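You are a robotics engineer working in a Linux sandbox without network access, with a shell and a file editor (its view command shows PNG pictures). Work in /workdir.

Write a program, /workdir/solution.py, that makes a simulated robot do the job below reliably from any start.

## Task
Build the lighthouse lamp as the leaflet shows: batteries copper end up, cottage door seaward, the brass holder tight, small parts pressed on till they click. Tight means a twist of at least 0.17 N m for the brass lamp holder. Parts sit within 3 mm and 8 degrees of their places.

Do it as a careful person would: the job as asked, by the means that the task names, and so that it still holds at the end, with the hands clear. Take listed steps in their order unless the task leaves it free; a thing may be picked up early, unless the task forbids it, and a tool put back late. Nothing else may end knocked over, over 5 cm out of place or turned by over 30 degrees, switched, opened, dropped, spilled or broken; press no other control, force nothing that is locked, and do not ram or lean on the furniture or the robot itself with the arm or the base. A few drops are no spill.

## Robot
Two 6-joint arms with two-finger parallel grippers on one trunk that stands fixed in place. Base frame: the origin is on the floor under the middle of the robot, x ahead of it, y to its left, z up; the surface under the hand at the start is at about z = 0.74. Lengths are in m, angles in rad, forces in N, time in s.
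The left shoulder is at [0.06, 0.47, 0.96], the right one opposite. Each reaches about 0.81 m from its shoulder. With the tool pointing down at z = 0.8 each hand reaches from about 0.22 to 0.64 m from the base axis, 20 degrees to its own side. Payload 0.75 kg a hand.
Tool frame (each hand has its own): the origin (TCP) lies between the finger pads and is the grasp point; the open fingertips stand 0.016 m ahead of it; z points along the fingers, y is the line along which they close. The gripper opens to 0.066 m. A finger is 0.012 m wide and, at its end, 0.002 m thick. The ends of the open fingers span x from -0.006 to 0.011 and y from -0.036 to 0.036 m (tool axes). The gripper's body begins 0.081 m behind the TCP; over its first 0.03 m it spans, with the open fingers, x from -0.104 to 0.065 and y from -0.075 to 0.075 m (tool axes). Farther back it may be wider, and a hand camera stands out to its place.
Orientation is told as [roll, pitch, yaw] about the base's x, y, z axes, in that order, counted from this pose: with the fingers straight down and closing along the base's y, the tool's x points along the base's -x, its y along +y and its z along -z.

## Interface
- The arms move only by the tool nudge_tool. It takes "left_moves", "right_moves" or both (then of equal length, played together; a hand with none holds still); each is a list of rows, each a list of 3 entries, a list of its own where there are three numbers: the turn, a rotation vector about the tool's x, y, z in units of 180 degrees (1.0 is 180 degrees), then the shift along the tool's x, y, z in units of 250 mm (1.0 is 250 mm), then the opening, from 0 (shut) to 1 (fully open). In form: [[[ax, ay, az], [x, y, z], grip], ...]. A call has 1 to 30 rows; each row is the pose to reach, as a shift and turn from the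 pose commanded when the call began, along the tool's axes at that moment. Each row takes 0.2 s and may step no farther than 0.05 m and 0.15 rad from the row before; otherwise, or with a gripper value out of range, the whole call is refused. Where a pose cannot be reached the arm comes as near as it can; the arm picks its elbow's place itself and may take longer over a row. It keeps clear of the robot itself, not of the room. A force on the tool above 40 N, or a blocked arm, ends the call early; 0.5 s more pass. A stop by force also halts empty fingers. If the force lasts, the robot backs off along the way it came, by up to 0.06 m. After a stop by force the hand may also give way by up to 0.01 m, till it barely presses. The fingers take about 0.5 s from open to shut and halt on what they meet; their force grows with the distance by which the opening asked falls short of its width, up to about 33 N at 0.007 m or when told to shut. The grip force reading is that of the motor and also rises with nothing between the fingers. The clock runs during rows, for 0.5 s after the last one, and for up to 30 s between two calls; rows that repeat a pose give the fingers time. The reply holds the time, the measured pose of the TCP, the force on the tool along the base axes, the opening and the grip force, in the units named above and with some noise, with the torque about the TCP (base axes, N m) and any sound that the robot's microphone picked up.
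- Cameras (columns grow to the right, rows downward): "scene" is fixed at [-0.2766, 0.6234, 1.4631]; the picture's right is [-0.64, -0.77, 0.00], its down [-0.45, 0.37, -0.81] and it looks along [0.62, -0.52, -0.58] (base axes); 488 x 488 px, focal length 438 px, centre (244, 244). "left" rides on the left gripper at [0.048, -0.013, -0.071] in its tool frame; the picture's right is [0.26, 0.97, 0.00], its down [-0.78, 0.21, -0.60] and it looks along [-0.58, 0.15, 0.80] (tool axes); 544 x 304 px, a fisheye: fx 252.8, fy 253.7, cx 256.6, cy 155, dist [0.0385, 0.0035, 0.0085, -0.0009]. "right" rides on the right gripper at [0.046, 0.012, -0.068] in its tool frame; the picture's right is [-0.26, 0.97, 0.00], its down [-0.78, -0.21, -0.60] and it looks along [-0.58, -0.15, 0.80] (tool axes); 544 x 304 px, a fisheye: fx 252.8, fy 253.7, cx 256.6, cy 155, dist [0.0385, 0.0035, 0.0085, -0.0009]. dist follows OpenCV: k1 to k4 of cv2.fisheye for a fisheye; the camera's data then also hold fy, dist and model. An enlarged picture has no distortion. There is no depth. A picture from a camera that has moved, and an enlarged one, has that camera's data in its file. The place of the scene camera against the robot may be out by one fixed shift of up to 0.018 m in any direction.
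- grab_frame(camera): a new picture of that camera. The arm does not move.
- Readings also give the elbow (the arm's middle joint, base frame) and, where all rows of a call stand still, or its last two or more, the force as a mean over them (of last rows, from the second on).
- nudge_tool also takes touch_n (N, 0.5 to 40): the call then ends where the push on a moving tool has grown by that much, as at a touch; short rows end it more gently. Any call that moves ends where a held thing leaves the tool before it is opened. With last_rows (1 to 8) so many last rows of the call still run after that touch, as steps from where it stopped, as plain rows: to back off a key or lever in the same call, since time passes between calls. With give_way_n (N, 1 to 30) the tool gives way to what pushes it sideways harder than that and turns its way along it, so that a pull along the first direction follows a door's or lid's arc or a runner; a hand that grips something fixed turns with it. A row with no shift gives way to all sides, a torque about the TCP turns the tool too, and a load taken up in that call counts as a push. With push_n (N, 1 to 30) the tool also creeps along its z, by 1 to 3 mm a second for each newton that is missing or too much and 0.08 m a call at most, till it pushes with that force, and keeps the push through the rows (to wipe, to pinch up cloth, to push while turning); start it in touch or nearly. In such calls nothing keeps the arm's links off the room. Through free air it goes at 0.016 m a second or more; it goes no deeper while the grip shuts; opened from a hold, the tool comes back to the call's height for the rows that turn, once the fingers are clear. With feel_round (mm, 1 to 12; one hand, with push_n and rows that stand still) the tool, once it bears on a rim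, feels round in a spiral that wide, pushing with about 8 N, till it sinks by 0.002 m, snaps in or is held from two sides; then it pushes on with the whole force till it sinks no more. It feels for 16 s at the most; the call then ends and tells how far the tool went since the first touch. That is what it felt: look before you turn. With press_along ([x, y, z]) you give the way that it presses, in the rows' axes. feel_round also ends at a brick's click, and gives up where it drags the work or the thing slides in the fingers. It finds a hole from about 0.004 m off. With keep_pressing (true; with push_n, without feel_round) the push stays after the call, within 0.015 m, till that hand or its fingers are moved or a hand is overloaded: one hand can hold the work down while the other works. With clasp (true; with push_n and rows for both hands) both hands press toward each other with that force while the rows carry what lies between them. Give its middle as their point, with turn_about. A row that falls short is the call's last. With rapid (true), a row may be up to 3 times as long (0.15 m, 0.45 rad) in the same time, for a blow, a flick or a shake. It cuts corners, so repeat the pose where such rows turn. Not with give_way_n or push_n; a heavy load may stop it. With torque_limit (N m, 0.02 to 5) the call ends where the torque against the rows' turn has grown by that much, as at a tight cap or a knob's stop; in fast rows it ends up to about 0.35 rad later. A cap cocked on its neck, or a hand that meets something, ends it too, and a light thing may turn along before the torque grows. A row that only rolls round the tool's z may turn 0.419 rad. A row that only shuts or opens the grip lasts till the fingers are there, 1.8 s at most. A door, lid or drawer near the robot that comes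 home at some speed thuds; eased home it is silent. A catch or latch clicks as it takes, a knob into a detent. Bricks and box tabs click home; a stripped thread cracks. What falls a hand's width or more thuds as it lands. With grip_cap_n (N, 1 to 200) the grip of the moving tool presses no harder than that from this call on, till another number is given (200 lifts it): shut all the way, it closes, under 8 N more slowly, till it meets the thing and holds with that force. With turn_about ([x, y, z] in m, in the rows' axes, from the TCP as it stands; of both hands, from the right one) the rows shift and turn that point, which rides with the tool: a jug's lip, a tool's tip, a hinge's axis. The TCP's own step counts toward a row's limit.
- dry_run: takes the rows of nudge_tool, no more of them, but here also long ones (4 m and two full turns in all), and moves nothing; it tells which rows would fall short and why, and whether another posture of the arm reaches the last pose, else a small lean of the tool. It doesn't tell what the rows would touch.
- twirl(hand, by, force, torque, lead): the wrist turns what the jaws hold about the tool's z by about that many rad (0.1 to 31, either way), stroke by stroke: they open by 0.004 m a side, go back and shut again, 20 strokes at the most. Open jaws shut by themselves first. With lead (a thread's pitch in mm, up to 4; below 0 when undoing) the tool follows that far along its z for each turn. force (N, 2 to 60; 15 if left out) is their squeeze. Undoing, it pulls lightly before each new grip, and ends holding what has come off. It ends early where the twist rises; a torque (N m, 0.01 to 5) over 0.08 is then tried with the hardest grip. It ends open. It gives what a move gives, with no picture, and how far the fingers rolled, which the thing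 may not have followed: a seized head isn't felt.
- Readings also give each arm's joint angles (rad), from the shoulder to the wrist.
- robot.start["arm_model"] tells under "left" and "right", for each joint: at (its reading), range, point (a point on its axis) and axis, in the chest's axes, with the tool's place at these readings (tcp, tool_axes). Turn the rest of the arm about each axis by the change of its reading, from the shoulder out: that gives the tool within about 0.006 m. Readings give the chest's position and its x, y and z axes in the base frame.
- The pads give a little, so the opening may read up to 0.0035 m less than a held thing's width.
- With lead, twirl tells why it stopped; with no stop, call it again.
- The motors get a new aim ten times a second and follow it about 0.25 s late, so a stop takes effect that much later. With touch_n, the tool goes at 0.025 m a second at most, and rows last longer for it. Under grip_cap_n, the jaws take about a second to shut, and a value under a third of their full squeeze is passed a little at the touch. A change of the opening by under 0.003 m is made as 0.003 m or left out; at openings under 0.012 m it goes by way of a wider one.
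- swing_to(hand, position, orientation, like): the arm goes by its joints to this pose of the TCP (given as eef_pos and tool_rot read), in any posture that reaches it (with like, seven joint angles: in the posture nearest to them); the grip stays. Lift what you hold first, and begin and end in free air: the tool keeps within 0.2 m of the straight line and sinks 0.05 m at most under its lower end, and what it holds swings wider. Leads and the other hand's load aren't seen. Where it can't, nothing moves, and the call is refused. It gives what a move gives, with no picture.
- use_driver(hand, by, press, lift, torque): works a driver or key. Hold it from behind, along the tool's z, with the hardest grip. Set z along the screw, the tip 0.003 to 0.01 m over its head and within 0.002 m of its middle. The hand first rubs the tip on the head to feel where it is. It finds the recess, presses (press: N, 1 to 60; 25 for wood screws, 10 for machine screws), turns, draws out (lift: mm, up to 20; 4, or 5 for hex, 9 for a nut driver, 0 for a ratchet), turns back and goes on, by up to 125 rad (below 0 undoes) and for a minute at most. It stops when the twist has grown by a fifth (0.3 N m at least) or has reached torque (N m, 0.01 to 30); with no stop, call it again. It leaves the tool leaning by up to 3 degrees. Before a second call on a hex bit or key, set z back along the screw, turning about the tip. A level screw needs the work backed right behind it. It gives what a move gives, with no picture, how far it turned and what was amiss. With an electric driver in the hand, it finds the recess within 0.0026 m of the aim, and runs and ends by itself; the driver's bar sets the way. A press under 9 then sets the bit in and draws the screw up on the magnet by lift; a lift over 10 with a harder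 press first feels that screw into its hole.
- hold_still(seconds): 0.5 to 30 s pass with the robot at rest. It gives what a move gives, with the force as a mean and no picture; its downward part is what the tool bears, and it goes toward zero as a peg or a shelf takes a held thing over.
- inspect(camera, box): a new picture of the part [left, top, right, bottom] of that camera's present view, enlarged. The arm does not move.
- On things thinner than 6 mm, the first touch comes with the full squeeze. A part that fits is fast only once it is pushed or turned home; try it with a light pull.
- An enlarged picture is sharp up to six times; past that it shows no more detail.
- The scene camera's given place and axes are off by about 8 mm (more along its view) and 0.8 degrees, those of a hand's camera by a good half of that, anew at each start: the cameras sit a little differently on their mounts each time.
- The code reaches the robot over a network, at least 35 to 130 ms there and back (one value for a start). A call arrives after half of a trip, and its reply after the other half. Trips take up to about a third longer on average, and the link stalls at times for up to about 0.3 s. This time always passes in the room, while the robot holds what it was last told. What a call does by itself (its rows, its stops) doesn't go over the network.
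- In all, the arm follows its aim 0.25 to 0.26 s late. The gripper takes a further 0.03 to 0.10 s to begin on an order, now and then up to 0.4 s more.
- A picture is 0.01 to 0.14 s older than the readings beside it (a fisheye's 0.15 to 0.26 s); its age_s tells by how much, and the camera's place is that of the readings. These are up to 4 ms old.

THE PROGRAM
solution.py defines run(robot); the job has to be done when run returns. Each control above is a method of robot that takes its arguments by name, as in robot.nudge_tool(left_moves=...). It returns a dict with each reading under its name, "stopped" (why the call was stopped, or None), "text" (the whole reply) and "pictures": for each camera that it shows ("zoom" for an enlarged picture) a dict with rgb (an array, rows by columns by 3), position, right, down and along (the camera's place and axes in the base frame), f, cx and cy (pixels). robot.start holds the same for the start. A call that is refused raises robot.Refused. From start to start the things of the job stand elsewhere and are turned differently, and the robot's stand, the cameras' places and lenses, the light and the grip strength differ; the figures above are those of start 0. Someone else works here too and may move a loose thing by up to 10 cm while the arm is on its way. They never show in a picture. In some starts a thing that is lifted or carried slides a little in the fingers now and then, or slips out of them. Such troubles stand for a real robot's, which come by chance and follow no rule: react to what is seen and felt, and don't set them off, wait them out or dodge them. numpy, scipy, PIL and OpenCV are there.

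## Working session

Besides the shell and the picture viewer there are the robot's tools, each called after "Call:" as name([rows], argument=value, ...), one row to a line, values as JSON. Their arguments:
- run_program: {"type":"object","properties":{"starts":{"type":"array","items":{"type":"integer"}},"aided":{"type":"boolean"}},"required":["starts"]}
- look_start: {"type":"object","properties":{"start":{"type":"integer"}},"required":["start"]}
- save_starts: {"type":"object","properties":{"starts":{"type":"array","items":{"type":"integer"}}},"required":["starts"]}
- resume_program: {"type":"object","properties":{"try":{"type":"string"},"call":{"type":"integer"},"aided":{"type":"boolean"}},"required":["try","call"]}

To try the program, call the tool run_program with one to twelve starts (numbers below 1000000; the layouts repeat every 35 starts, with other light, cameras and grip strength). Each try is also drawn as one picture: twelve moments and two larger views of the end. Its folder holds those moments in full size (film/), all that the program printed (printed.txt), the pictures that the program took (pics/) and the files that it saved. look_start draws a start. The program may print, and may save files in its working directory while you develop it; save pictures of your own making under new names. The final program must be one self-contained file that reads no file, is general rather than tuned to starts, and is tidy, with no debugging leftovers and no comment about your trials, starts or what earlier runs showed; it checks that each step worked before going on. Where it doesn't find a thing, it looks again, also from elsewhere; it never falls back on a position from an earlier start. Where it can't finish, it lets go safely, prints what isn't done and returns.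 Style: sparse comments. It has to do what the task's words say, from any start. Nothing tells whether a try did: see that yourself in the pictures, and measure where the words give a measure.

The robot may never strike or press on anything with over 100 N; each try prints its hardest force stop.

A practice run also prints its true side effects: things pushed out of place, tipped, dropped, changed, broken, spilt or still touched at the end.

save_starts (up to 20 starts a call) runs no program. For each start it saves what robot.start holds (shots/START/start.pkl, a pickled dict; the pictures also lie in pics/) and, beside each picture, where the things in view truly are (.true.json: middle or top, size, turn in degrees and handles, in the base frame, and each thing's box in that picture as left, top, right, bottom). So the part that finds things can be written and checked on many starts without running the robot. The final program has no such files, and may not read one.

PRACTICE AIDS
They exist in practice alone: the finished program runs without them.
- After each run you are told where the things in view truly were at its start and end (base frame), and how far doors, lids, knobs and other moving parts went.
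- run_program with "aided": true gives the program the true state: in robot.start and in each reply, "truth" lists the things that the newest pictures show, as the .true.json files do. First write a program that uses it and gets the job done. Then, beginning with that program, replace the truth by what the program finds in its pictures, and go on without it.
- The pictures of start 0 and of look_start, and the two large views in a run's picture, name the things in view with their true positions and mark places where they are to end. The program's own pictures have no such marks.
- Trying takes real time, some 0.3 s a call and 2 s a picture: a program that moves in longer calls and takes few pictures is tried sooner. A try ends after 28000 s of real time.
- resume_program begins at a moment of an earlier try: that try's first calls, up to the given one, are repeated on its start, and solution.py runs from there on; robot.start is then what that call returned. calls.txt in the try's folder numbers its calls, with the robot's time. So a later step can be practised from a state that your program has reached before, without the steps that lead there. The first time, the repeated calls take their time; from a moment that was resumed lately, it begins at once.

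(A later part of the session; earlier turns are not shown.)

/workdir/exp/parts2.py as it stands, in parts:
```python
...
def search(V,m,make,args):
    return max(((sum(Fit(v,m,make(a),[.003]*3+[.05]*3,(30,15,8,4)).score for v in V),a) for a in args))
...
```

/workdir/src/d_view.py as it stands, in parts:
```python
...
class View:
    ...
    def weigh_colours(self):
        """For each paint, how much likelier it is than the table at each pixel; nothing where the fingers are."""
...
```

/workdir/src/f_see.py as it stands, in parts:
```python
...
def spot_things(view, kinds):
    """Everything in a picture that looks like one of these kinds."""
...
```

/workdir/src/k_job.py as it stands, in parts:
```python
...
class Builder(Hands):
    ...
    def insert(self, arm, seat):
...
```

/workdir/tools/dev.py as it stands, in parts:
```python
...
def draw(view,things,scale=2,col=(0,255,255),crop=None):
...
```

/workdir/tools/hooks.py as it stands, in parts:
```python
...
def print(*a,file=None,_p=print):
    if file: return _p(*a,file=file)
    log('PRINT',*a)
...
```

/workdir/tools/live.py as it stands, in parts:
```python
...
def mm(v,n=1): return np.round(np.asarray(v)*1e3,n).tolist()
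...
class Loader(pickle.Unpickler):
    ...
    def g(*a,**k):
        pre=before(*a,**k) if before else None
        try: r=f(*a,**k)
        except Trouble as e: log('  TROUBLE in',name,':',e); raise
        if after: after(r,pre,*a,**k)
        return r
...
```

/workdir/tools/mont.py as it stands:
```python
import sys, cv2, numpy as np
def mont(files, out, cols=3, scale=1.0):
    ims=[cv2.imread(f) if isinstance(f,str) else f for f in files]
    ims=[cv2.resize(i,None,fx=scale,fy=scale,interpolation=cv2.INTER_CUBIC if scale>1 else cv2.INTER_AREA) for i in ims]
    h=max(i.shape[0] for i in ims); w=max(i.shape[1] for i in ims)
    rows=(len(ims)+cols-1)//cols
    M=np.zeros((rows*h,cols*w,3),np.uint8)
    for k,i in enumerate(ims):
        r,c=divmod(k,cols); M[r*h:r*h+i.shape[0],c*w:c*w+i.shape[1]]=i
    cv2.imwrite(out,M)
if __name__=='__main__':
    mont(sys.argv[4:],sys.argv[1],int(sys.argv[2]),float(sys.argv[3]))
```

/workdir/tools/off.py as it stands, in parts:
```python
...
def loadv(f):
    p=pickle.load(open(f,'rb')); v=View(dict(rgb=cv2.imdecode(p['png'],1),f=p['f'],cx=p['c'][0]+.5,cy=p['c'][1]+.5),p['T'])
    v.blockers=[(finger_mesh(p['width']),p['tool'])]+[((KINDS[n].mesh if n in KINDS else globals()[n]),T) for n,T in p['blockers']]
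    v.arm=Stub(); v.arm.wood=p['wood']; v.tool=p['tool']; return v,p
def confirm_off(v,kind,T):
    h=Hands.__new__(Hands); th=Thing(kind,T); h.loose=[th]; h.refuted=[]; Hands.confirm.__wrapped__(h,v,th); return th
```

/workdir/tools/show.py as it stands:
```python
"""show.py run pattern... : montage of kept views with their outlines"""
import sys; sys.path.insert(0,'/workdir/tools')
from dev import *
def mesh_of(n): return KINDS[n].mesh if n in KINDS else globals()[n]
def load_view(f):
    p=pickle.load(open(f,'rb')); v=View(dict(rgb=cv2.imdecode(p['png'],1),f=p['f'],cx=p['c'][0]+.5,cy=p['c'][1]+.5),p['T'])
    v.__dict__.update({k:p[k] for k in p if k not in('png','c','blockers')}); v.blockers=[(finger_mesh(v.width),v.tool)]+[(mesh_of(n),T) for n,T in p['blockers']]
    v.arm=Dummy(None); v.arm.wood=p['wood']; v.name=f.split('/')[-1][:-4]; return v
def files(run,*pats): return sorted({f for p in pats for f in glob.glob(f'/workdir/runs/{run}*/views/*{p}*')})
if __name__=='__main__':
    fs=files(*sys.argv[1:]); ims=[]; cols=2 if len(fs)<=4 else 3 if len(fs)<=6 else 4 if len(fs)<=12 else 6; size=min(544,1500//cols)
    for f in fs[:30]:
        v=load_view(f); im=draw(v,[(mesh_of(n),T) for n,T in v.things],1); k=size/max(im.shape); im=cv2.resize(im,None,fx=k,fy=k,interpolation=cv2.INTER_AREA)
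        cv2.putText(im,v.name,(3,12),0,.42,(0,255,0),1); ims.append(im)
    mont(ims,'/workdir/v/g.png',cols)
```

View /workdir/v/g.png

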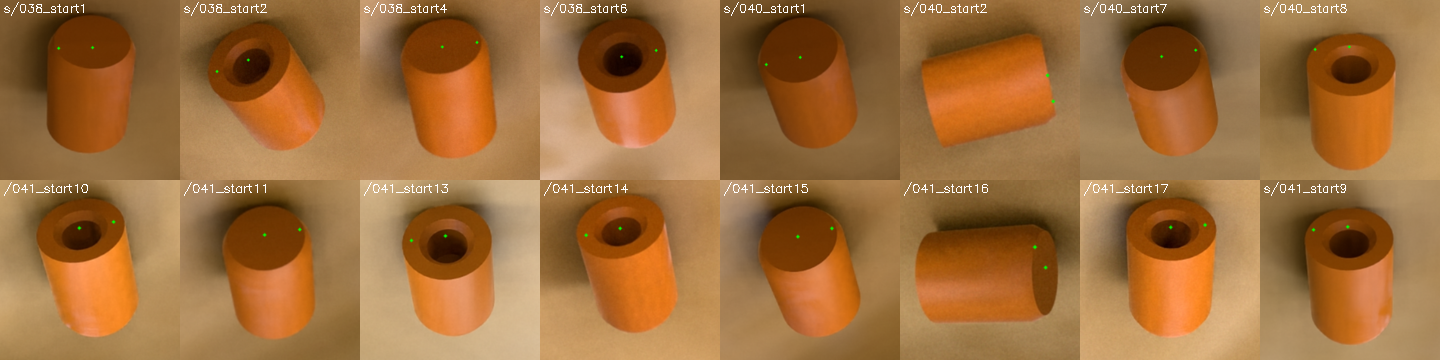

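```bash
cd /workdir; awk '/PLAN boat/{f=1} f{print; n++} n>62{exit}' runs/041_start12/log.txt | cut -c1-170; python3 tools/show.py 041_start12 '02[3-9]*boat' '02[5-9]*site' '028*cottage'
```

```text
226 PLAN boat [527.0, 61.0, 751.0] 1 left lean 8 halt None 0.0s
228   refit boat 0.89 [-0.6, 0.2, -0.4] [0.6, -1.3, -0.8]
235     line z 50.0 err [0.4, -0.4, 0.9] [-0.3, -0.2, -0.0] [7.0, -6.0, -2.0]
236   hold 0.78 379 w 20.5 [-0.9, -0.5, 2.1] [-1.7, -1.8, 1.1] at [4.7, -0.5, 16.2] lean 10
238   hold 0.76 382 w 20.5 [0.2, -0.1, -0.2] [-0.8, 0.5, 0.2] at [4.9, -0.6, 15.9] lean 6
239   base 0.89 214 [-0.5, 0.2, -0.4] [-0.1, 0.2, -0.2]
240     line z 70.3 err [-0.1, 0.5, 0.4] [-0.3, 0.1, 0.0] [1.0, -1.0, 1.0]
241   hold 0.75 378 w 20.5 [0.0, -0.0, -0.0] [-0.1, -0.0, 0.0] at [4.9, -0.6, 15.9] lean 6
241   base 0.96 56 [0.1, 0.2, -0.3] [0.0, -0.0, 0.1]
242     line z 61.3 err [0.2, -0.5, -0.5] [-0.0, 0.2, -0.1] [-2.0, 3.0, 1.0]
243     sink z 54.3 err [1.2, -0.7, 2.8] [-0.2, -0.2, 0.1] [1.0, -1.0, 8.0]
243   ENTER 0 True [1.2, -0.7, 5.8] [-0.2, -0.2, 0.1] [1.0, -1.0, 8.0]
244     line z 52.1 err [1.3, -0.8, 5.0] [-0.2, -0.2, 0.2] [-1.0, 2.0, 12.0]
245     sink z 52.1 err [2.0, -1.3, 4.5] [-0.3, -0.4, 0.1] [1.0, 0.0, 10.0]
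246     sink z 51.6 err [2.4, -1.1, 4.3] [-0.4, -0.3, 0.1] [-0.0, 1.0, 8.0]
247     press 4 z 56.0 err [2.3, -0.9, 0.1] [-0.4, -0.4, 0.1] [2.0, -3.0, 8.0] w 20.5
248     press 8 z 56.1 err [2.2, -0.7, -0.1] [-0.3, -0.4, -0.2] [4.0, -4.0, 9.0] w 20.8
249     press 12 z 56.0 err [2.1, 0.6, -0.9] [-0.3, -0.3, -0.1] [4.0, -3.0, 13.0] w 20.5
250     press 16 z 55.1 err [2.3, 3.7, -2.0] [0.5, -0.0, 0.2] [1.0, 0.0, 15.0] w 20.5
251     press 20 z 53.1 err [2.1, 5.0, -2.0] [0.6, 0.1, 0.2] [2.0, -1.0, 19.0] w 20.8
252     press 24 z 51.1 err [1.8, 5.1, -2.0] [0.6, -0.0, 0.1] [2.0, -1.0, 21.0] w 20.5
253     press 1 z 49.1 err [-0.2, -0.2, -0.0] [-0.1, 0.0, -0.0] [-0.0, 0.0, 3.0] w 20.5
254   hold 0.68 373 w 20.5 [1.0, -0.3, -6.5] [5.4, -7.2, -1.3] at [5.9, -0.9, 9.4] lean 6
254   HOME True 4.5 []
257   SEATED boat 0.35 [3.0, 6.8, 7.9] [-8.1, 5.8, 3.9] []
257   TROUBLE in advance : the boat is not seen in its place
257 PRINT Setback: the boat is not seen in its place.
261   base 0.95 695 [0.3, 0.2, 0.0] [0.0, -0.1, 0.0]
263   SEATED boat 0.86 [-0.0, -0.7, 1.5] [-1.5, -0.5, 11.0] []
265   SEATED boat 0.77 [0.1, -1.2, 1.8] [0.2, -0.5, 11.1] []
265 PLAN boat [366.0, 97.0, 774.0] 1 left lean 7 halt None 0.0s
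267   TROUBLE in confirm : the boat is not where it was
267   TROUBLE in advance : the boat is not where it was
267 PRINT Setback: the boat is not where it was.
269   base 0.96 745 [0.0, -0.3, -0.1] [0.0, -0.1, 0.0]
275   SOUGHT [('boat', [698.0, -406.0, 750.0], 0, np.float64(0.67))] missing []
275 PLAN boat [698.0, -406.0, 750.0] 0 NONE 0.0s
275 HAUL boat [698.0, -406.0, 750.0] 0 None 0.5s
275 HAUL cottage [259.0, 52.0, 770.0] 1 ('left', 'lean', 7, 'closing', array([-1.  , -0.02, -0.01]), 'at', [0.0, 1.0, 23.0], 0.026) 1.3s
277   refit cottage 0.9 [0.4, -0.8, 0.6] [0.8, 0.2, -0.0]
282   TROUBLE in advance : the cottage was missed
282 PRINT Setback: the cottage was missed.
284   base 0.9 651 [0.1, -0.0, 0.1] [-0.0, -0.2, -0.0]
284 PLAN boat [698.0, -406.0, 750.0] 0 NONE 0.1s
284 HAUL boat [698.0, -406.0, 750.0] 0 None 0.8s
284 HAUL cottage [259.0, 51.0, 769.0] 0 ('left', 'lean', 7, 'closing', array([-1.  , -0.02,  0.  ]), 'at', [-0.0, 1.0, 23.0], 0.026) 1.3s
286   refit cottage 0.93 [-0.3, 0.2, 1.0] [0.0, -0.0, -0.0]
291   TROUBLE in advance : the cottage was missed
291 PRINT Setback: the cottage was missed.
295   base 0.89 630 [-0.3, 0.3, 0.2] [-0.0, -0.1, 0.0]
295 PLAN boat [698.0, -406.0, 750.0] 0 NONE 0.0s
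295 HAUL boat [698.0, -406.0, 750.0] 0 None 0.5s
295 HAUL cottage [259.0, 51.0, 769.0] 0 ('left', 'lean', 7, 'closing', array([-1.  , -0.02,  0.  ]), 'at', [-0.0, 1.0, 23.0], 0.026) 2.0s
297   refit cottage 0.92 [0.3, -0.1, 1.0] [0.0, -0.0, 0.0]
305   TROUBLE in advance : the cottage was missed
305 PRINT Setback: the cottage was missed.
307   base 0.9 638 [0.1, -0.2, 0.4] [-0.0, -0.1, -0.0]
307 PLAN boat [698.0, -406.0, 750.0] 0 NONE 0.0s
307 HAUL boat [698.0, -406.0, 750.0] 0 None 0.5s
307 HAUL cottage [259.0, 51.0, 769.0] 0 ('left', 'lean', 7, 'closing', array([-1.  , -0.02,  0.  ]), 'at', [-0.0, 1.0, 23.0], 0.026) 1.3s
309   refit cottage 0.91 [0.1, 0.2, 1.1] [-0.0, 0.0, -0.0]
315   TROUBLE in advance : the cottage was missed
315 PRINT Setback: the cottage was missed.
```

View /workdir/v/g.png

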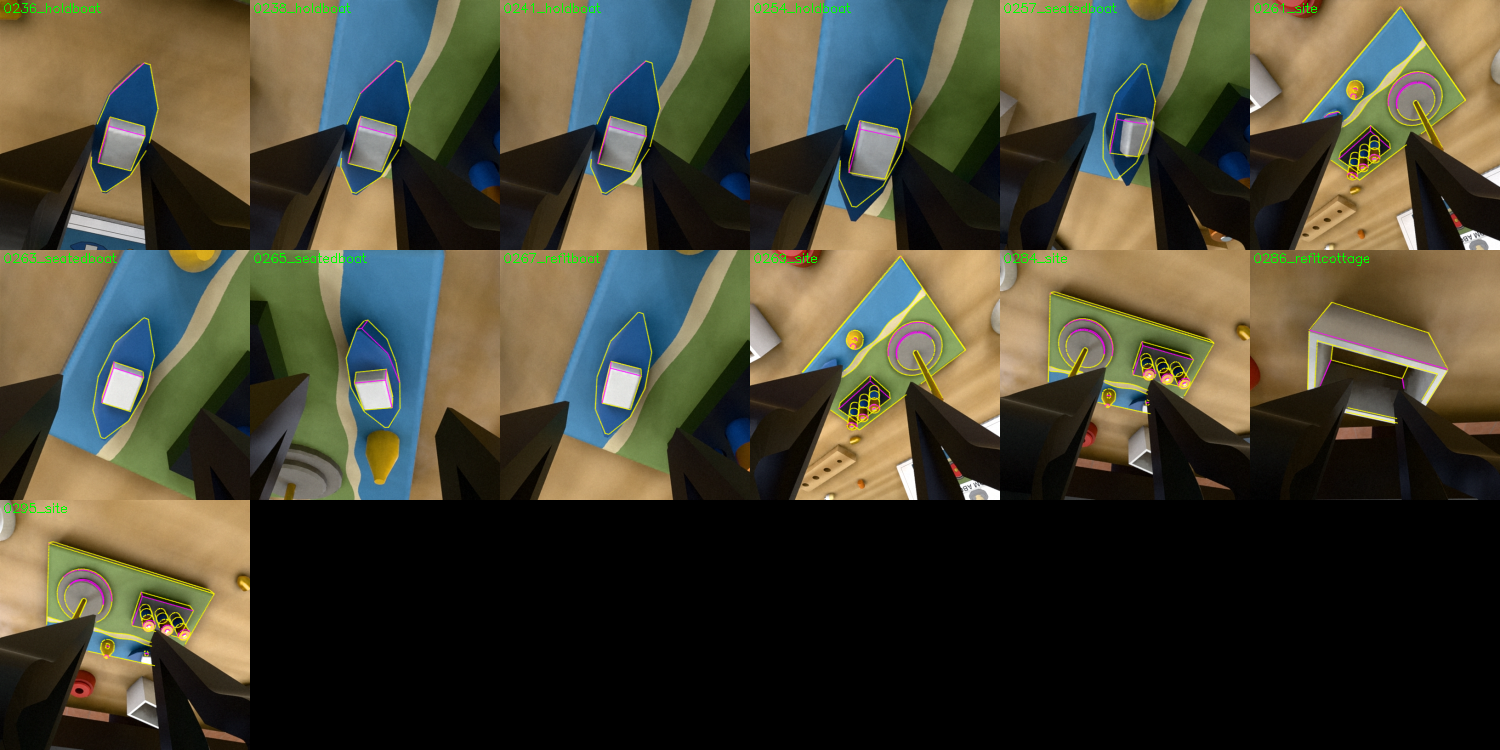

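```bash
cd /workdir; sed -n '/^781 /,/^807 /p' runs/041_start15/log.txt | cut -c1-150; echo; sed -n '/^812 /,/^830 /p' runs/041_start10/log.txt | cut -c1-150; echo; sed -n '/PLAN finial/,$p' runs/041_start17/log.txt | grep -v " line " | cut -c1-150 | head -24; echo;  sed -n '/^30[0-9] /p' runs/041_start13/log.txt | cut -c1-150
```

```text
781   hold 0.91 134 w 12.9 [-0.0, 0.0, 0.0] [0.2, 0.0, 0.0] at [2.8, 0.8, 11.9] lean 60
781   base 0.0 0 [0.0, 0.0, 0.0] [0.0, 0.0, 0.0]
782     line z 254.4 err [-0.2, -0.7, 0.3] [-0.0, -0.1, -0.3] [-0.0, -0.0, 1.0]
783     sink z 247.4 err [0.5, 1.3, -2.5] [0.4, 0.1, -0.0] [0.0, -1.0, 5.0]
783   ENTER 0 True [0.5, 1.3, 1.5] [0.4, 0.1, -0.0] [0.0, -1.0, 5.0]
784     press 4 z 244.9 err [0.5, 0.6, -0.2] [-0.1, 0.1, 0.1] [1.0, -2.0, 7.0] w 12.9
785     press 8 z 244.7 err [0.6, 0.1, -0.2] [-0.2, 0.1, -0.1] [0.0, -0.0, 12.0] w 12.9
786     press 12 z 244.6 err [0.6, 0.2, -0.3] [-0.4, 0.3, 0.1] [1.0, -2.0, 16.0] w 12.9
787     press 16 z 244.3 err [0.7, 0.4, -0.6] [-0.7, 0.4, 0.2] [3.0, -2.0, 19.0] w 12.6
788    REPLY nudge_tool None heard: snap
788     press 20 z 243.7 err [0.9, 0.4, -0.5] [-0.4, 0.5, -0.0] [2.0, -1.0, 24.0] w 12.6
789    REPLY nudge_tool None heard: pop
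789     press 1 z 243.2 err [-0.3, -0.8, 0.6] [-0.1, 0.0, -0.2] [0.0, -2.0, 5.0] w 12.6
790   hold 0.89 126 w 12.6 [-0.9, 0.1, -0.3] [-0.6, -2.6, 1.1] at [1.9, 0.9, 11.7] lean 60
790   HOME True 1.6 ['snap', 'pop']
793   SEATED finial 0.9 [0.0, -0.4, 1.3] [1.0, -1.7, 0.0] ['snap', 'pop']
793   OVER left [ 0.   -0.09 -1.  ]
795   SEATED finial 0.94 [-1.5, -1.7, 2.9] [0.7, -0.2, -0.0] ['snap', 'pop']
800     press 8 0.0 z 264.4 err [0.3, -0.3, -0.3] [-0.2, -0.2, 0.1] [0.0, -0.0, 11.0] w 5.4
801     press 14 1.4 z 264.1 err [0.8, -0.2, -0.3] [-0.1, 0.2, 0.1] [1.0, -0.0, 16.0] w 5.8
802     press 19 1.9 z 263.8 err [-0.0, 0.7, -3.0] [0.3, 0.4, 0.3] [0.0, -1.0, 20.0] w 7.8
803    REPLY nudge_tool None heard: snap
803     press 24 2.4 z 260.8 err [0.7, 0.1, -1.4] [0.1, 0.2, -0.1] [2.0, -2.0, 24.0] w 8.5
804     press 1 z 259.4 err [0.1, -0.5, 1.6] [-0.3, 0.0, 0.1] [-0.0, 0.0, 5.0] w 6.8
805    REPLY nudge_tool stopped in row 3 (left hand): the held thing left the tool; the commanded pose is now the measured one stopped in row 3 (left 
805   TROUBLE in line : the left arm was held up
805   TROUBLE in advance : the left arm was held up
805 PRINT Setback: the left arm was held up.
808   base 0.89 150 [-0.8, 0.7, -0.2] [-0.1, 0.1, -0.3]
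809 CHECKPOINT 19 finial t 1451.8
810 END [] 2466 s real 164 s cpu 386 MB

812     press 8 z 246.0 err [-0.4, 0.7, -0.2] [-0.2, 0.2, 0.1] [1.0, 0.0, 12.0] w 13.2
813     press 12 z 245.8 err [-0.7, 0.9, -0.5] [-0.4, 0.4, 0.3] [2.0, -2.0, 15.0] w 13.2
814     press 16 z 245.3 err [-1.2, 1.2, -2.4] [-0.7, 0.8, 0.5] [3.0, -3.0, 18.0] w 12.8
815     press 20 z 242.9 err [-0.9, 1.1, -0.2] [-0.7, 0.9, 0.4] [2.0, -0.0, 22.0] w 13.2
816     press 24 z 242.7 err [-0.9, 1.1, -0.2] [-0.8, 0.9, 0.4] [3.0, -2.0, 27.0] w 13.2
817     press 1 z 242.5 err [-0.4, -0.1, 0.3] [0.0, 0.0, -0.1] [1.0, -2.0, 4.0] w 13.2
818   hold 0.86 121 w 13.2 [-2.2, -0.2, -2.3] [-0.6, -9.2, 0.9] at [1.2, -0.3, 11.5] lean 66
818   HOME True 1.1 []
821   SEATED finial 0.88 [0.3, -2.0, 1.4] [0.7, -10.8, -0.0] []
821   TROUBLE in advance : the finial is not seen in its place
821 PRINT Setback: the finial is not seen in its place.
825   base 0.89 165 [-0.0, -0.2, -0.5] [0.1, -0.0, 0.1]
827   SEATED finial 0.88 [-0.2, -0.3, 0.7] [-0.9, -2.3, 0.0] []
827   OVER left [ 0.   -0.34 -0.94]
829   SEATED finial 0.95 [-0.8, -0.2, 2.4] [0.2, -0.3, -0.0] []
836     press 8 0.0 z 262.1 err [-2.0, 2.0, 0.7] [0.1, 0.3, 0.3] [-3.0, 4.0, 10.0] w 6.4
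837     press 14 1.4 z 262.8 err [-1.6, 1.6, -0.6] [0.2, 0.4, 0.2] [1.0, -0.0, 17.0] w 6.4
838     press 19 1.9 z 262.1 err [-1.6, 1.9, -0.1] [0.4, 0.7, 0.2] [-2.0, 4.0, 21.0] w 6.8
839    REPLY nudge_tool None heard: snap
839     press 24 2.4 z 262.0 err [-1.8, 2.0, -0.4] [0.2, 0.7, 0.6] [-0.0, 0.0, 29.0] w 6.8
840     press 1 z 261.6 err [-0.7, 0.2, 0.4] [-0.0, 0.1, 0.1] [-1.0, 2.0, 4.0] w 6.0
842 CHECKPOINT 19 finial t 1555.5
843 END [] 2538 s real 139 s cpu 384 MB

801 PLAN finial [271.0, -344.0, 747.0] 90 right lean -37 halt None 0.1s
804   TROUBLE in confirm : the finial is not where it was
804   TROUBLE in advance : the finial is not where it was
804 PRINT Setback: the finial is not where it was.
806   base 0.82 229 [0.4, -1.2, 0.6] [-0.2, -0.3, 0.4]
808   SEATED dome 0.98 [-1.2, 3.3, -0.8] [-0.1, -0.1, -0.0] []
810   SOUGHT [('finial', [317.0, -417.0, 750.0], 0, np.float64(0.81))] missing []
810 PLAN finial [317.0, -417.0, 750.0] 0 right lean 23 halt None 0.2s
812   TROUBLE in confirm : the finial is not where it was
812   TROUBLE in advance : the finial is not where it was
812 PRINT Setback: the finial is not where it was.
814   base 0.88 185 [0.7, 0.2, -0.3] [-0.3, -0.0, -0.2]
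816   SEATED dome 0.97 [-2.1, 3.2, -0.9] [-0.1, -0.1, -0.0] []
818   SOUGHT [('finial', [318.0, -418.0, 747.0], 90, np.float64(0.8))] missing []
818 PLAN finial [318.0, -418.0, 747.0] 90 right lean -30 halt None 0.1s
820   refit finial 0.9 [1.7, 0.4, 2.4] [6.6, 3.6, -5.7]
825   hold 0.93 129 w 12.9 [-0.6, -0.5, 0.6] [-0.8, 6.1, 1.1] at [4.3, -0.5, 13.1] lean -38
827   hold 0.93 132 w 12.9 [-0.1, -0.0, 0.2] [-0.1, 0.4, -0.3] at [4.3, -0.5, 13.3] lean 66
828   base 0.0 0 [0.0, 0.0, 0.0] [0.0, 0.0, 0.0]
830   hold 0.95 134 w 12.9 [-0.0, 0.0, 0.0] [-0.1, -0.0, 0.0] at [4.3, -0.5, 13.3] lean 66
830   base 0.0 0 [0.0, 0.0, 0.0] [0.0, 0.0, 0.0]
832     sink z 248.2 err [-0.0, -0.3, -2.8] [-0.5, 0.0, 0.1] [0.0, 0.0, 4.0]
832   ENTER 0 True [-0.0, -0.3, 1.2] [-0.5, 0.0, 0.1] [0.0, 0.0, 4.0]
833     press 4 z 245.5 err [0.2, 0.1, -0.3] [-0.3, 0.1, 0.1] [-0.0, 1.0, 9.0] w 12.9

301   refit cottage 0.81 [-26.7, 921.2, -0.5] [0.6, 0.6, 18.0]
301 PLAN cottage [369.0, 615.0, 769.0] 0 left lean -7 halt ([260.0, -92.0], 0) 0.6s
304   TROUBLE in confirm : the cottage is not where it was
304   TROUBLE in advance : the cottage is not where it was
304 PRINT Setback: the cottage is not where it was.
307   base 0.94 772 [-0.2, 1.0, 0.2] [-0.3, -0.1, 0.0]
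```

```bash
cd /workdir; python3 - <<'EOF'
import glob,re,collections
D=collections.defaultdict(list); H=collections.defaultdict(list); E=collections.defaultdict(list)
for f in sorted(glob.glob('runs/04[01]*/log.txt')):
    name=None
    for l in open(f):
        m=re.search(r'PLAN (\w+)',l)
        if m: name=m[1]
        if ' hold ' in l: last=l
        m=re.search(r'HOME (\w+) (\S+) (.*)',l)
        if m: D[name].append(m[2]+('c' if 'snap' in m[3] else '')+('' if m[1]=='True' else 'F'))
        m=re.search(r'ENTER (\d) (\w+) \[.*?, .*?, (.*?)\]',l)
        if m and not(name=='chimney' and 'start9' in f):
            E[name].append(m[3]+('' if m[2]=='True' else 'F'))
            if m[1]=='0': H[name].append(re.search(r'at \[.*?, .*?, (.*?)\]',last)[1])
for k in D:
    if k!='ring': print(k,'\n  home',' '.join(D[k][:30]),'\n  enter',' '.join(E[k][:32]),'\n  depth',' '.join(H[k][:24]))
EOF
```

```text
battery 
  home -0.5 -0.7 -1.6 -0.4 -0.4 -2.0 0.3 0.2 -0.3 0.4 0.4 0.6 -0.2 -0.0 -0.4 -0.7 -0.6 -0.2 -0.5 -0.3 -0.2 -0.7 1.0 0.4 -0.2 -0.6 0.3 0.0 -0.0 -0.5 
  enter 9.5 9.6 10.3 10.2 10.8 10.5 12.1 9.0 10.8 11.7 12.5 16.7F 10.5 14.7F 10.6 10.7 11.1 14.6F 11.1 11.3 11.3 11.6 8.8 8.9 12.2 10.7 11.5 10.3 11.1 10.6 11.2 10.7 
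  depth 5.6 4.4 4.8 4.2 4.8 5.2 12.1 4.6 6.6 6.6 3.5 4.8 7.4 6.6 5.4 5.3 5.6 6.0 7.3 3.7 5.6 6.3 7.2 7.0
buoy 
  home 0.2c -0.5c -0.0c 0.5c -0.3c 0.1c 0.3c -0.6c 0.1c -0.0c 0.2c -0.3c 0.1c 
  enter 0.9 0.4 1.5 1.5 -0.3 1.3 0.9 1.4 1.2 0.5 1.4 -0.3 3.4 
  depth 11.9 13.9 12.8 13.0 12.8 12.3 13.4 12.1 12.3 11.8 11.9 12.1 13.7
boat 
  home -0.7c 0.0c -0.0c 0.2c -0.2c -0.8c 4.5 -0.9c -0.8c 0.5c 0.3c -0.0c 0.8c 
  enter 1.0 0.3 -0.0 0.2 1.7 -0.2 5.8 7.5F 7.4F 6.6F 7.3F -0.3 0.9 2.2 1.4 1.2 -0.3 
  depth 6.9 10.8 12.9 10.0 9.5 10.9 15.9 12.5 9.6 8.9 8.4 10.8 7.2
cottage 
  home 1.4 1.5 0.6 1.9 0.8 0.8 1.2 0.8 0.9 1.2 1.4 1.8 
  enter 10.5 10.9 9.2 11.8 11.4 9.6 11.0 11.8 11.0 10.3 9.6 10.1 
  depth 5.9 6.2 7.6 6.1 6.6 6.3 5.9 6.2 3.9 7.1 6.9 6.4
roof 
  home -0.7 0.8 0.9 1.4 0.4 0.4 1.1 0.2 0.8 0.7 1.0 1.5 
  enter 1.9 2.8 0.6 2.1 6.7F 1.1 1.2 1.7 0.6 7.0F 1.8 2.2 0.9 1.1 
  depth 12.9 7.0 10.0 5.3 10.2 9.3 9.0 9.1 9.7 8.9 5.4 11.1
chimney 
  home 1.1 -0.1c 1.1 1.4c -0.3c 1.7 1.0c 0.1c 0.0c -0.3c 1.0c 
  enter 7.4F 7.6F 6.2 1.2 1.5 1.7 2.3 1.4 2.5 1.6 1.2 1.2 2.3 
  depth 12.9 13.1 12.8 12.9 12.2 12.8 12.0 12.6 11.8 12.5 12.7
gallery 
  home 0.3 1.0 0.4 0.9 2.0 0.5 4.4F 0.2 -0.4 0.5 2.5F 2.4F 2.4F 1.4 -0.0 
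  enter 14.7 20.5F 16.5 15.3 16.7 12.9 16.3 10.5 9.6 14.8 15.6 14.7 15.4 15.5 13.7 12.2 
  depth 9.3 5.3 8.2 9.8 5.4 8.9 10.6 4.8 5.8 8.8 6.4
holder 
  home 0.2 0.4 -0.6 -0.0 -0.9 -0.2 -0.4 -1.3 -0.4 0.3 -0.8 
  enter -0.1 -0.3 6.7F 6.8F 6.9F 7.0F 0.6 0.3 -0.8 0.1 7.5F -0.4 -1.0 0.3 6.8F 0.1 -0.8 
  depth 10.2 8.8 10.7 10.2 10.0 11.2 8.7 8.4 9.6 9.5 11.1
bulb 
  home 0.1 -2.0c 0.6 0.2 0.0c -0.7c -0.7c 0.2c -1.7c -0.1c 0.4c 
  enter -0.6 -1.1 0.8 0.8 1.9 0.5 0.5 1.6 -0.3 1.0 1.6 
  depth 13.9 11.9 11.3 12.1 13.3 13.5 11.3 12.8 11.3 12.5 13.1
glass 
  home 0.9 0.4 0.9 0.2 0.5 0.1 -0.3 0.9 0.6 3.6F 0.3 
  enter 0.3 0.6 1.1 0.3 0.9 0.0 0.0 0.9 5.2F 0.9 4.2 0.6 
  depth 6.4 6.5 5.7 5.6 5.3 5.4 5.9 5.1 5.1 6.3
dome 
  home 0.6 -0.1 0.7 -0.4 0.4 0.2 -0.5 0.2 0.2 -0.2 
  enter 0.1 0.5 3.4 -0.2 0.4 -0.4 1.1 0.8 0.3 0.1 
  depth 8.5 8.5 9.0 9.6 9.5 9.1 9.5 8.8 8.3 10.2
finial 
  home -0.3c 0.9 1.1 -0.1c 0.1c -0.1 1.6c -0.8c 0.7 
  enter 7.0 1.4 2.6 2.3 0.5 1.4 1.5 -0.2 1.2 
  depth 12.4 12.7 13.8 13.1 12.1 11.4 11.9 14.8 13.3
```

```bash
cd /workdir; python3 - <<'EOF'
import sys; sys.path.insert(0,'/workdir/tools')
from off import *
from dev import draw
ims=[]
for run,pat in(('041_start13','0301_refit'),('041_start13','0304_refit'),('041_start17','0804_refit'),('041_start17','0812_refit'),('041_start17','0820_refit')):
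    f=glob.glob(f'/workdir/runs/{run}/views/{pat}*')[0]; v,p=loadv(f); kind=KINDS[p['things'][0][0]]
    v.weigh_colours(); print(pat,[(mm(t.middle,0),round(math.degrees(t.tilt)),round(t.quality,2)) for t in spot_things(v,[kind])],mm(v.T[:3,3],0))
    try: th=confirm_off(v,kind,p['things'][0][1]); print('   ',mm(th.middle,0),th.quality); T=th.T
    except Trouble as e: print('   ',e); T=p['things'][0][1]
    a=cv2.resize(draw(v,[(kind.mesh,T)],1),(300,300)); e=cv2.resize(np.dstack([((v.evidence[kind.paint]+1)*127).astype(np.uint8)]*3),(300,300))
    ims.append(np.vstack([a,e]))
cv2.imwrite('/workdir/v/g.png',np.hstack(ims))
EOF
```

```text
0301_refit [([395.0, -298.0, 770.0], 1, np.float64(0.47)), ([373.0, 615.0, 770.0], 0, np.float64(0.56)), ([374.0, 656.0, 769.0], 0, np.float64(0.51))] [377.0, -425.0, 890.0]
    [369.0, 615.0, 769.0] 0.8110758170635434
0304_refit [] [339.0, 599.0, 909.0]
    the cottage is not where it was
0804_refit [] [302.0, -374.0, 868.0]
    the finial is not where it was
0812_refit [([318.0, -420.0, 747.0], 90, np.float64(0.45)), ([318.0, -417.0, 747.0], 90, np.float64(0.4))] [331.0, -335.0, 845.0]
    the finial is not where it was
0820_refit [([318.0, -418.0, 747.0], 94, np.float64(0.8)), ([318.0, -418.0, 747.0], 94, np.float64(0.76))] [341.0, -433.0, 872.0]
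    [319.0, -418.0, 747.0] 0.8961728608259404
```

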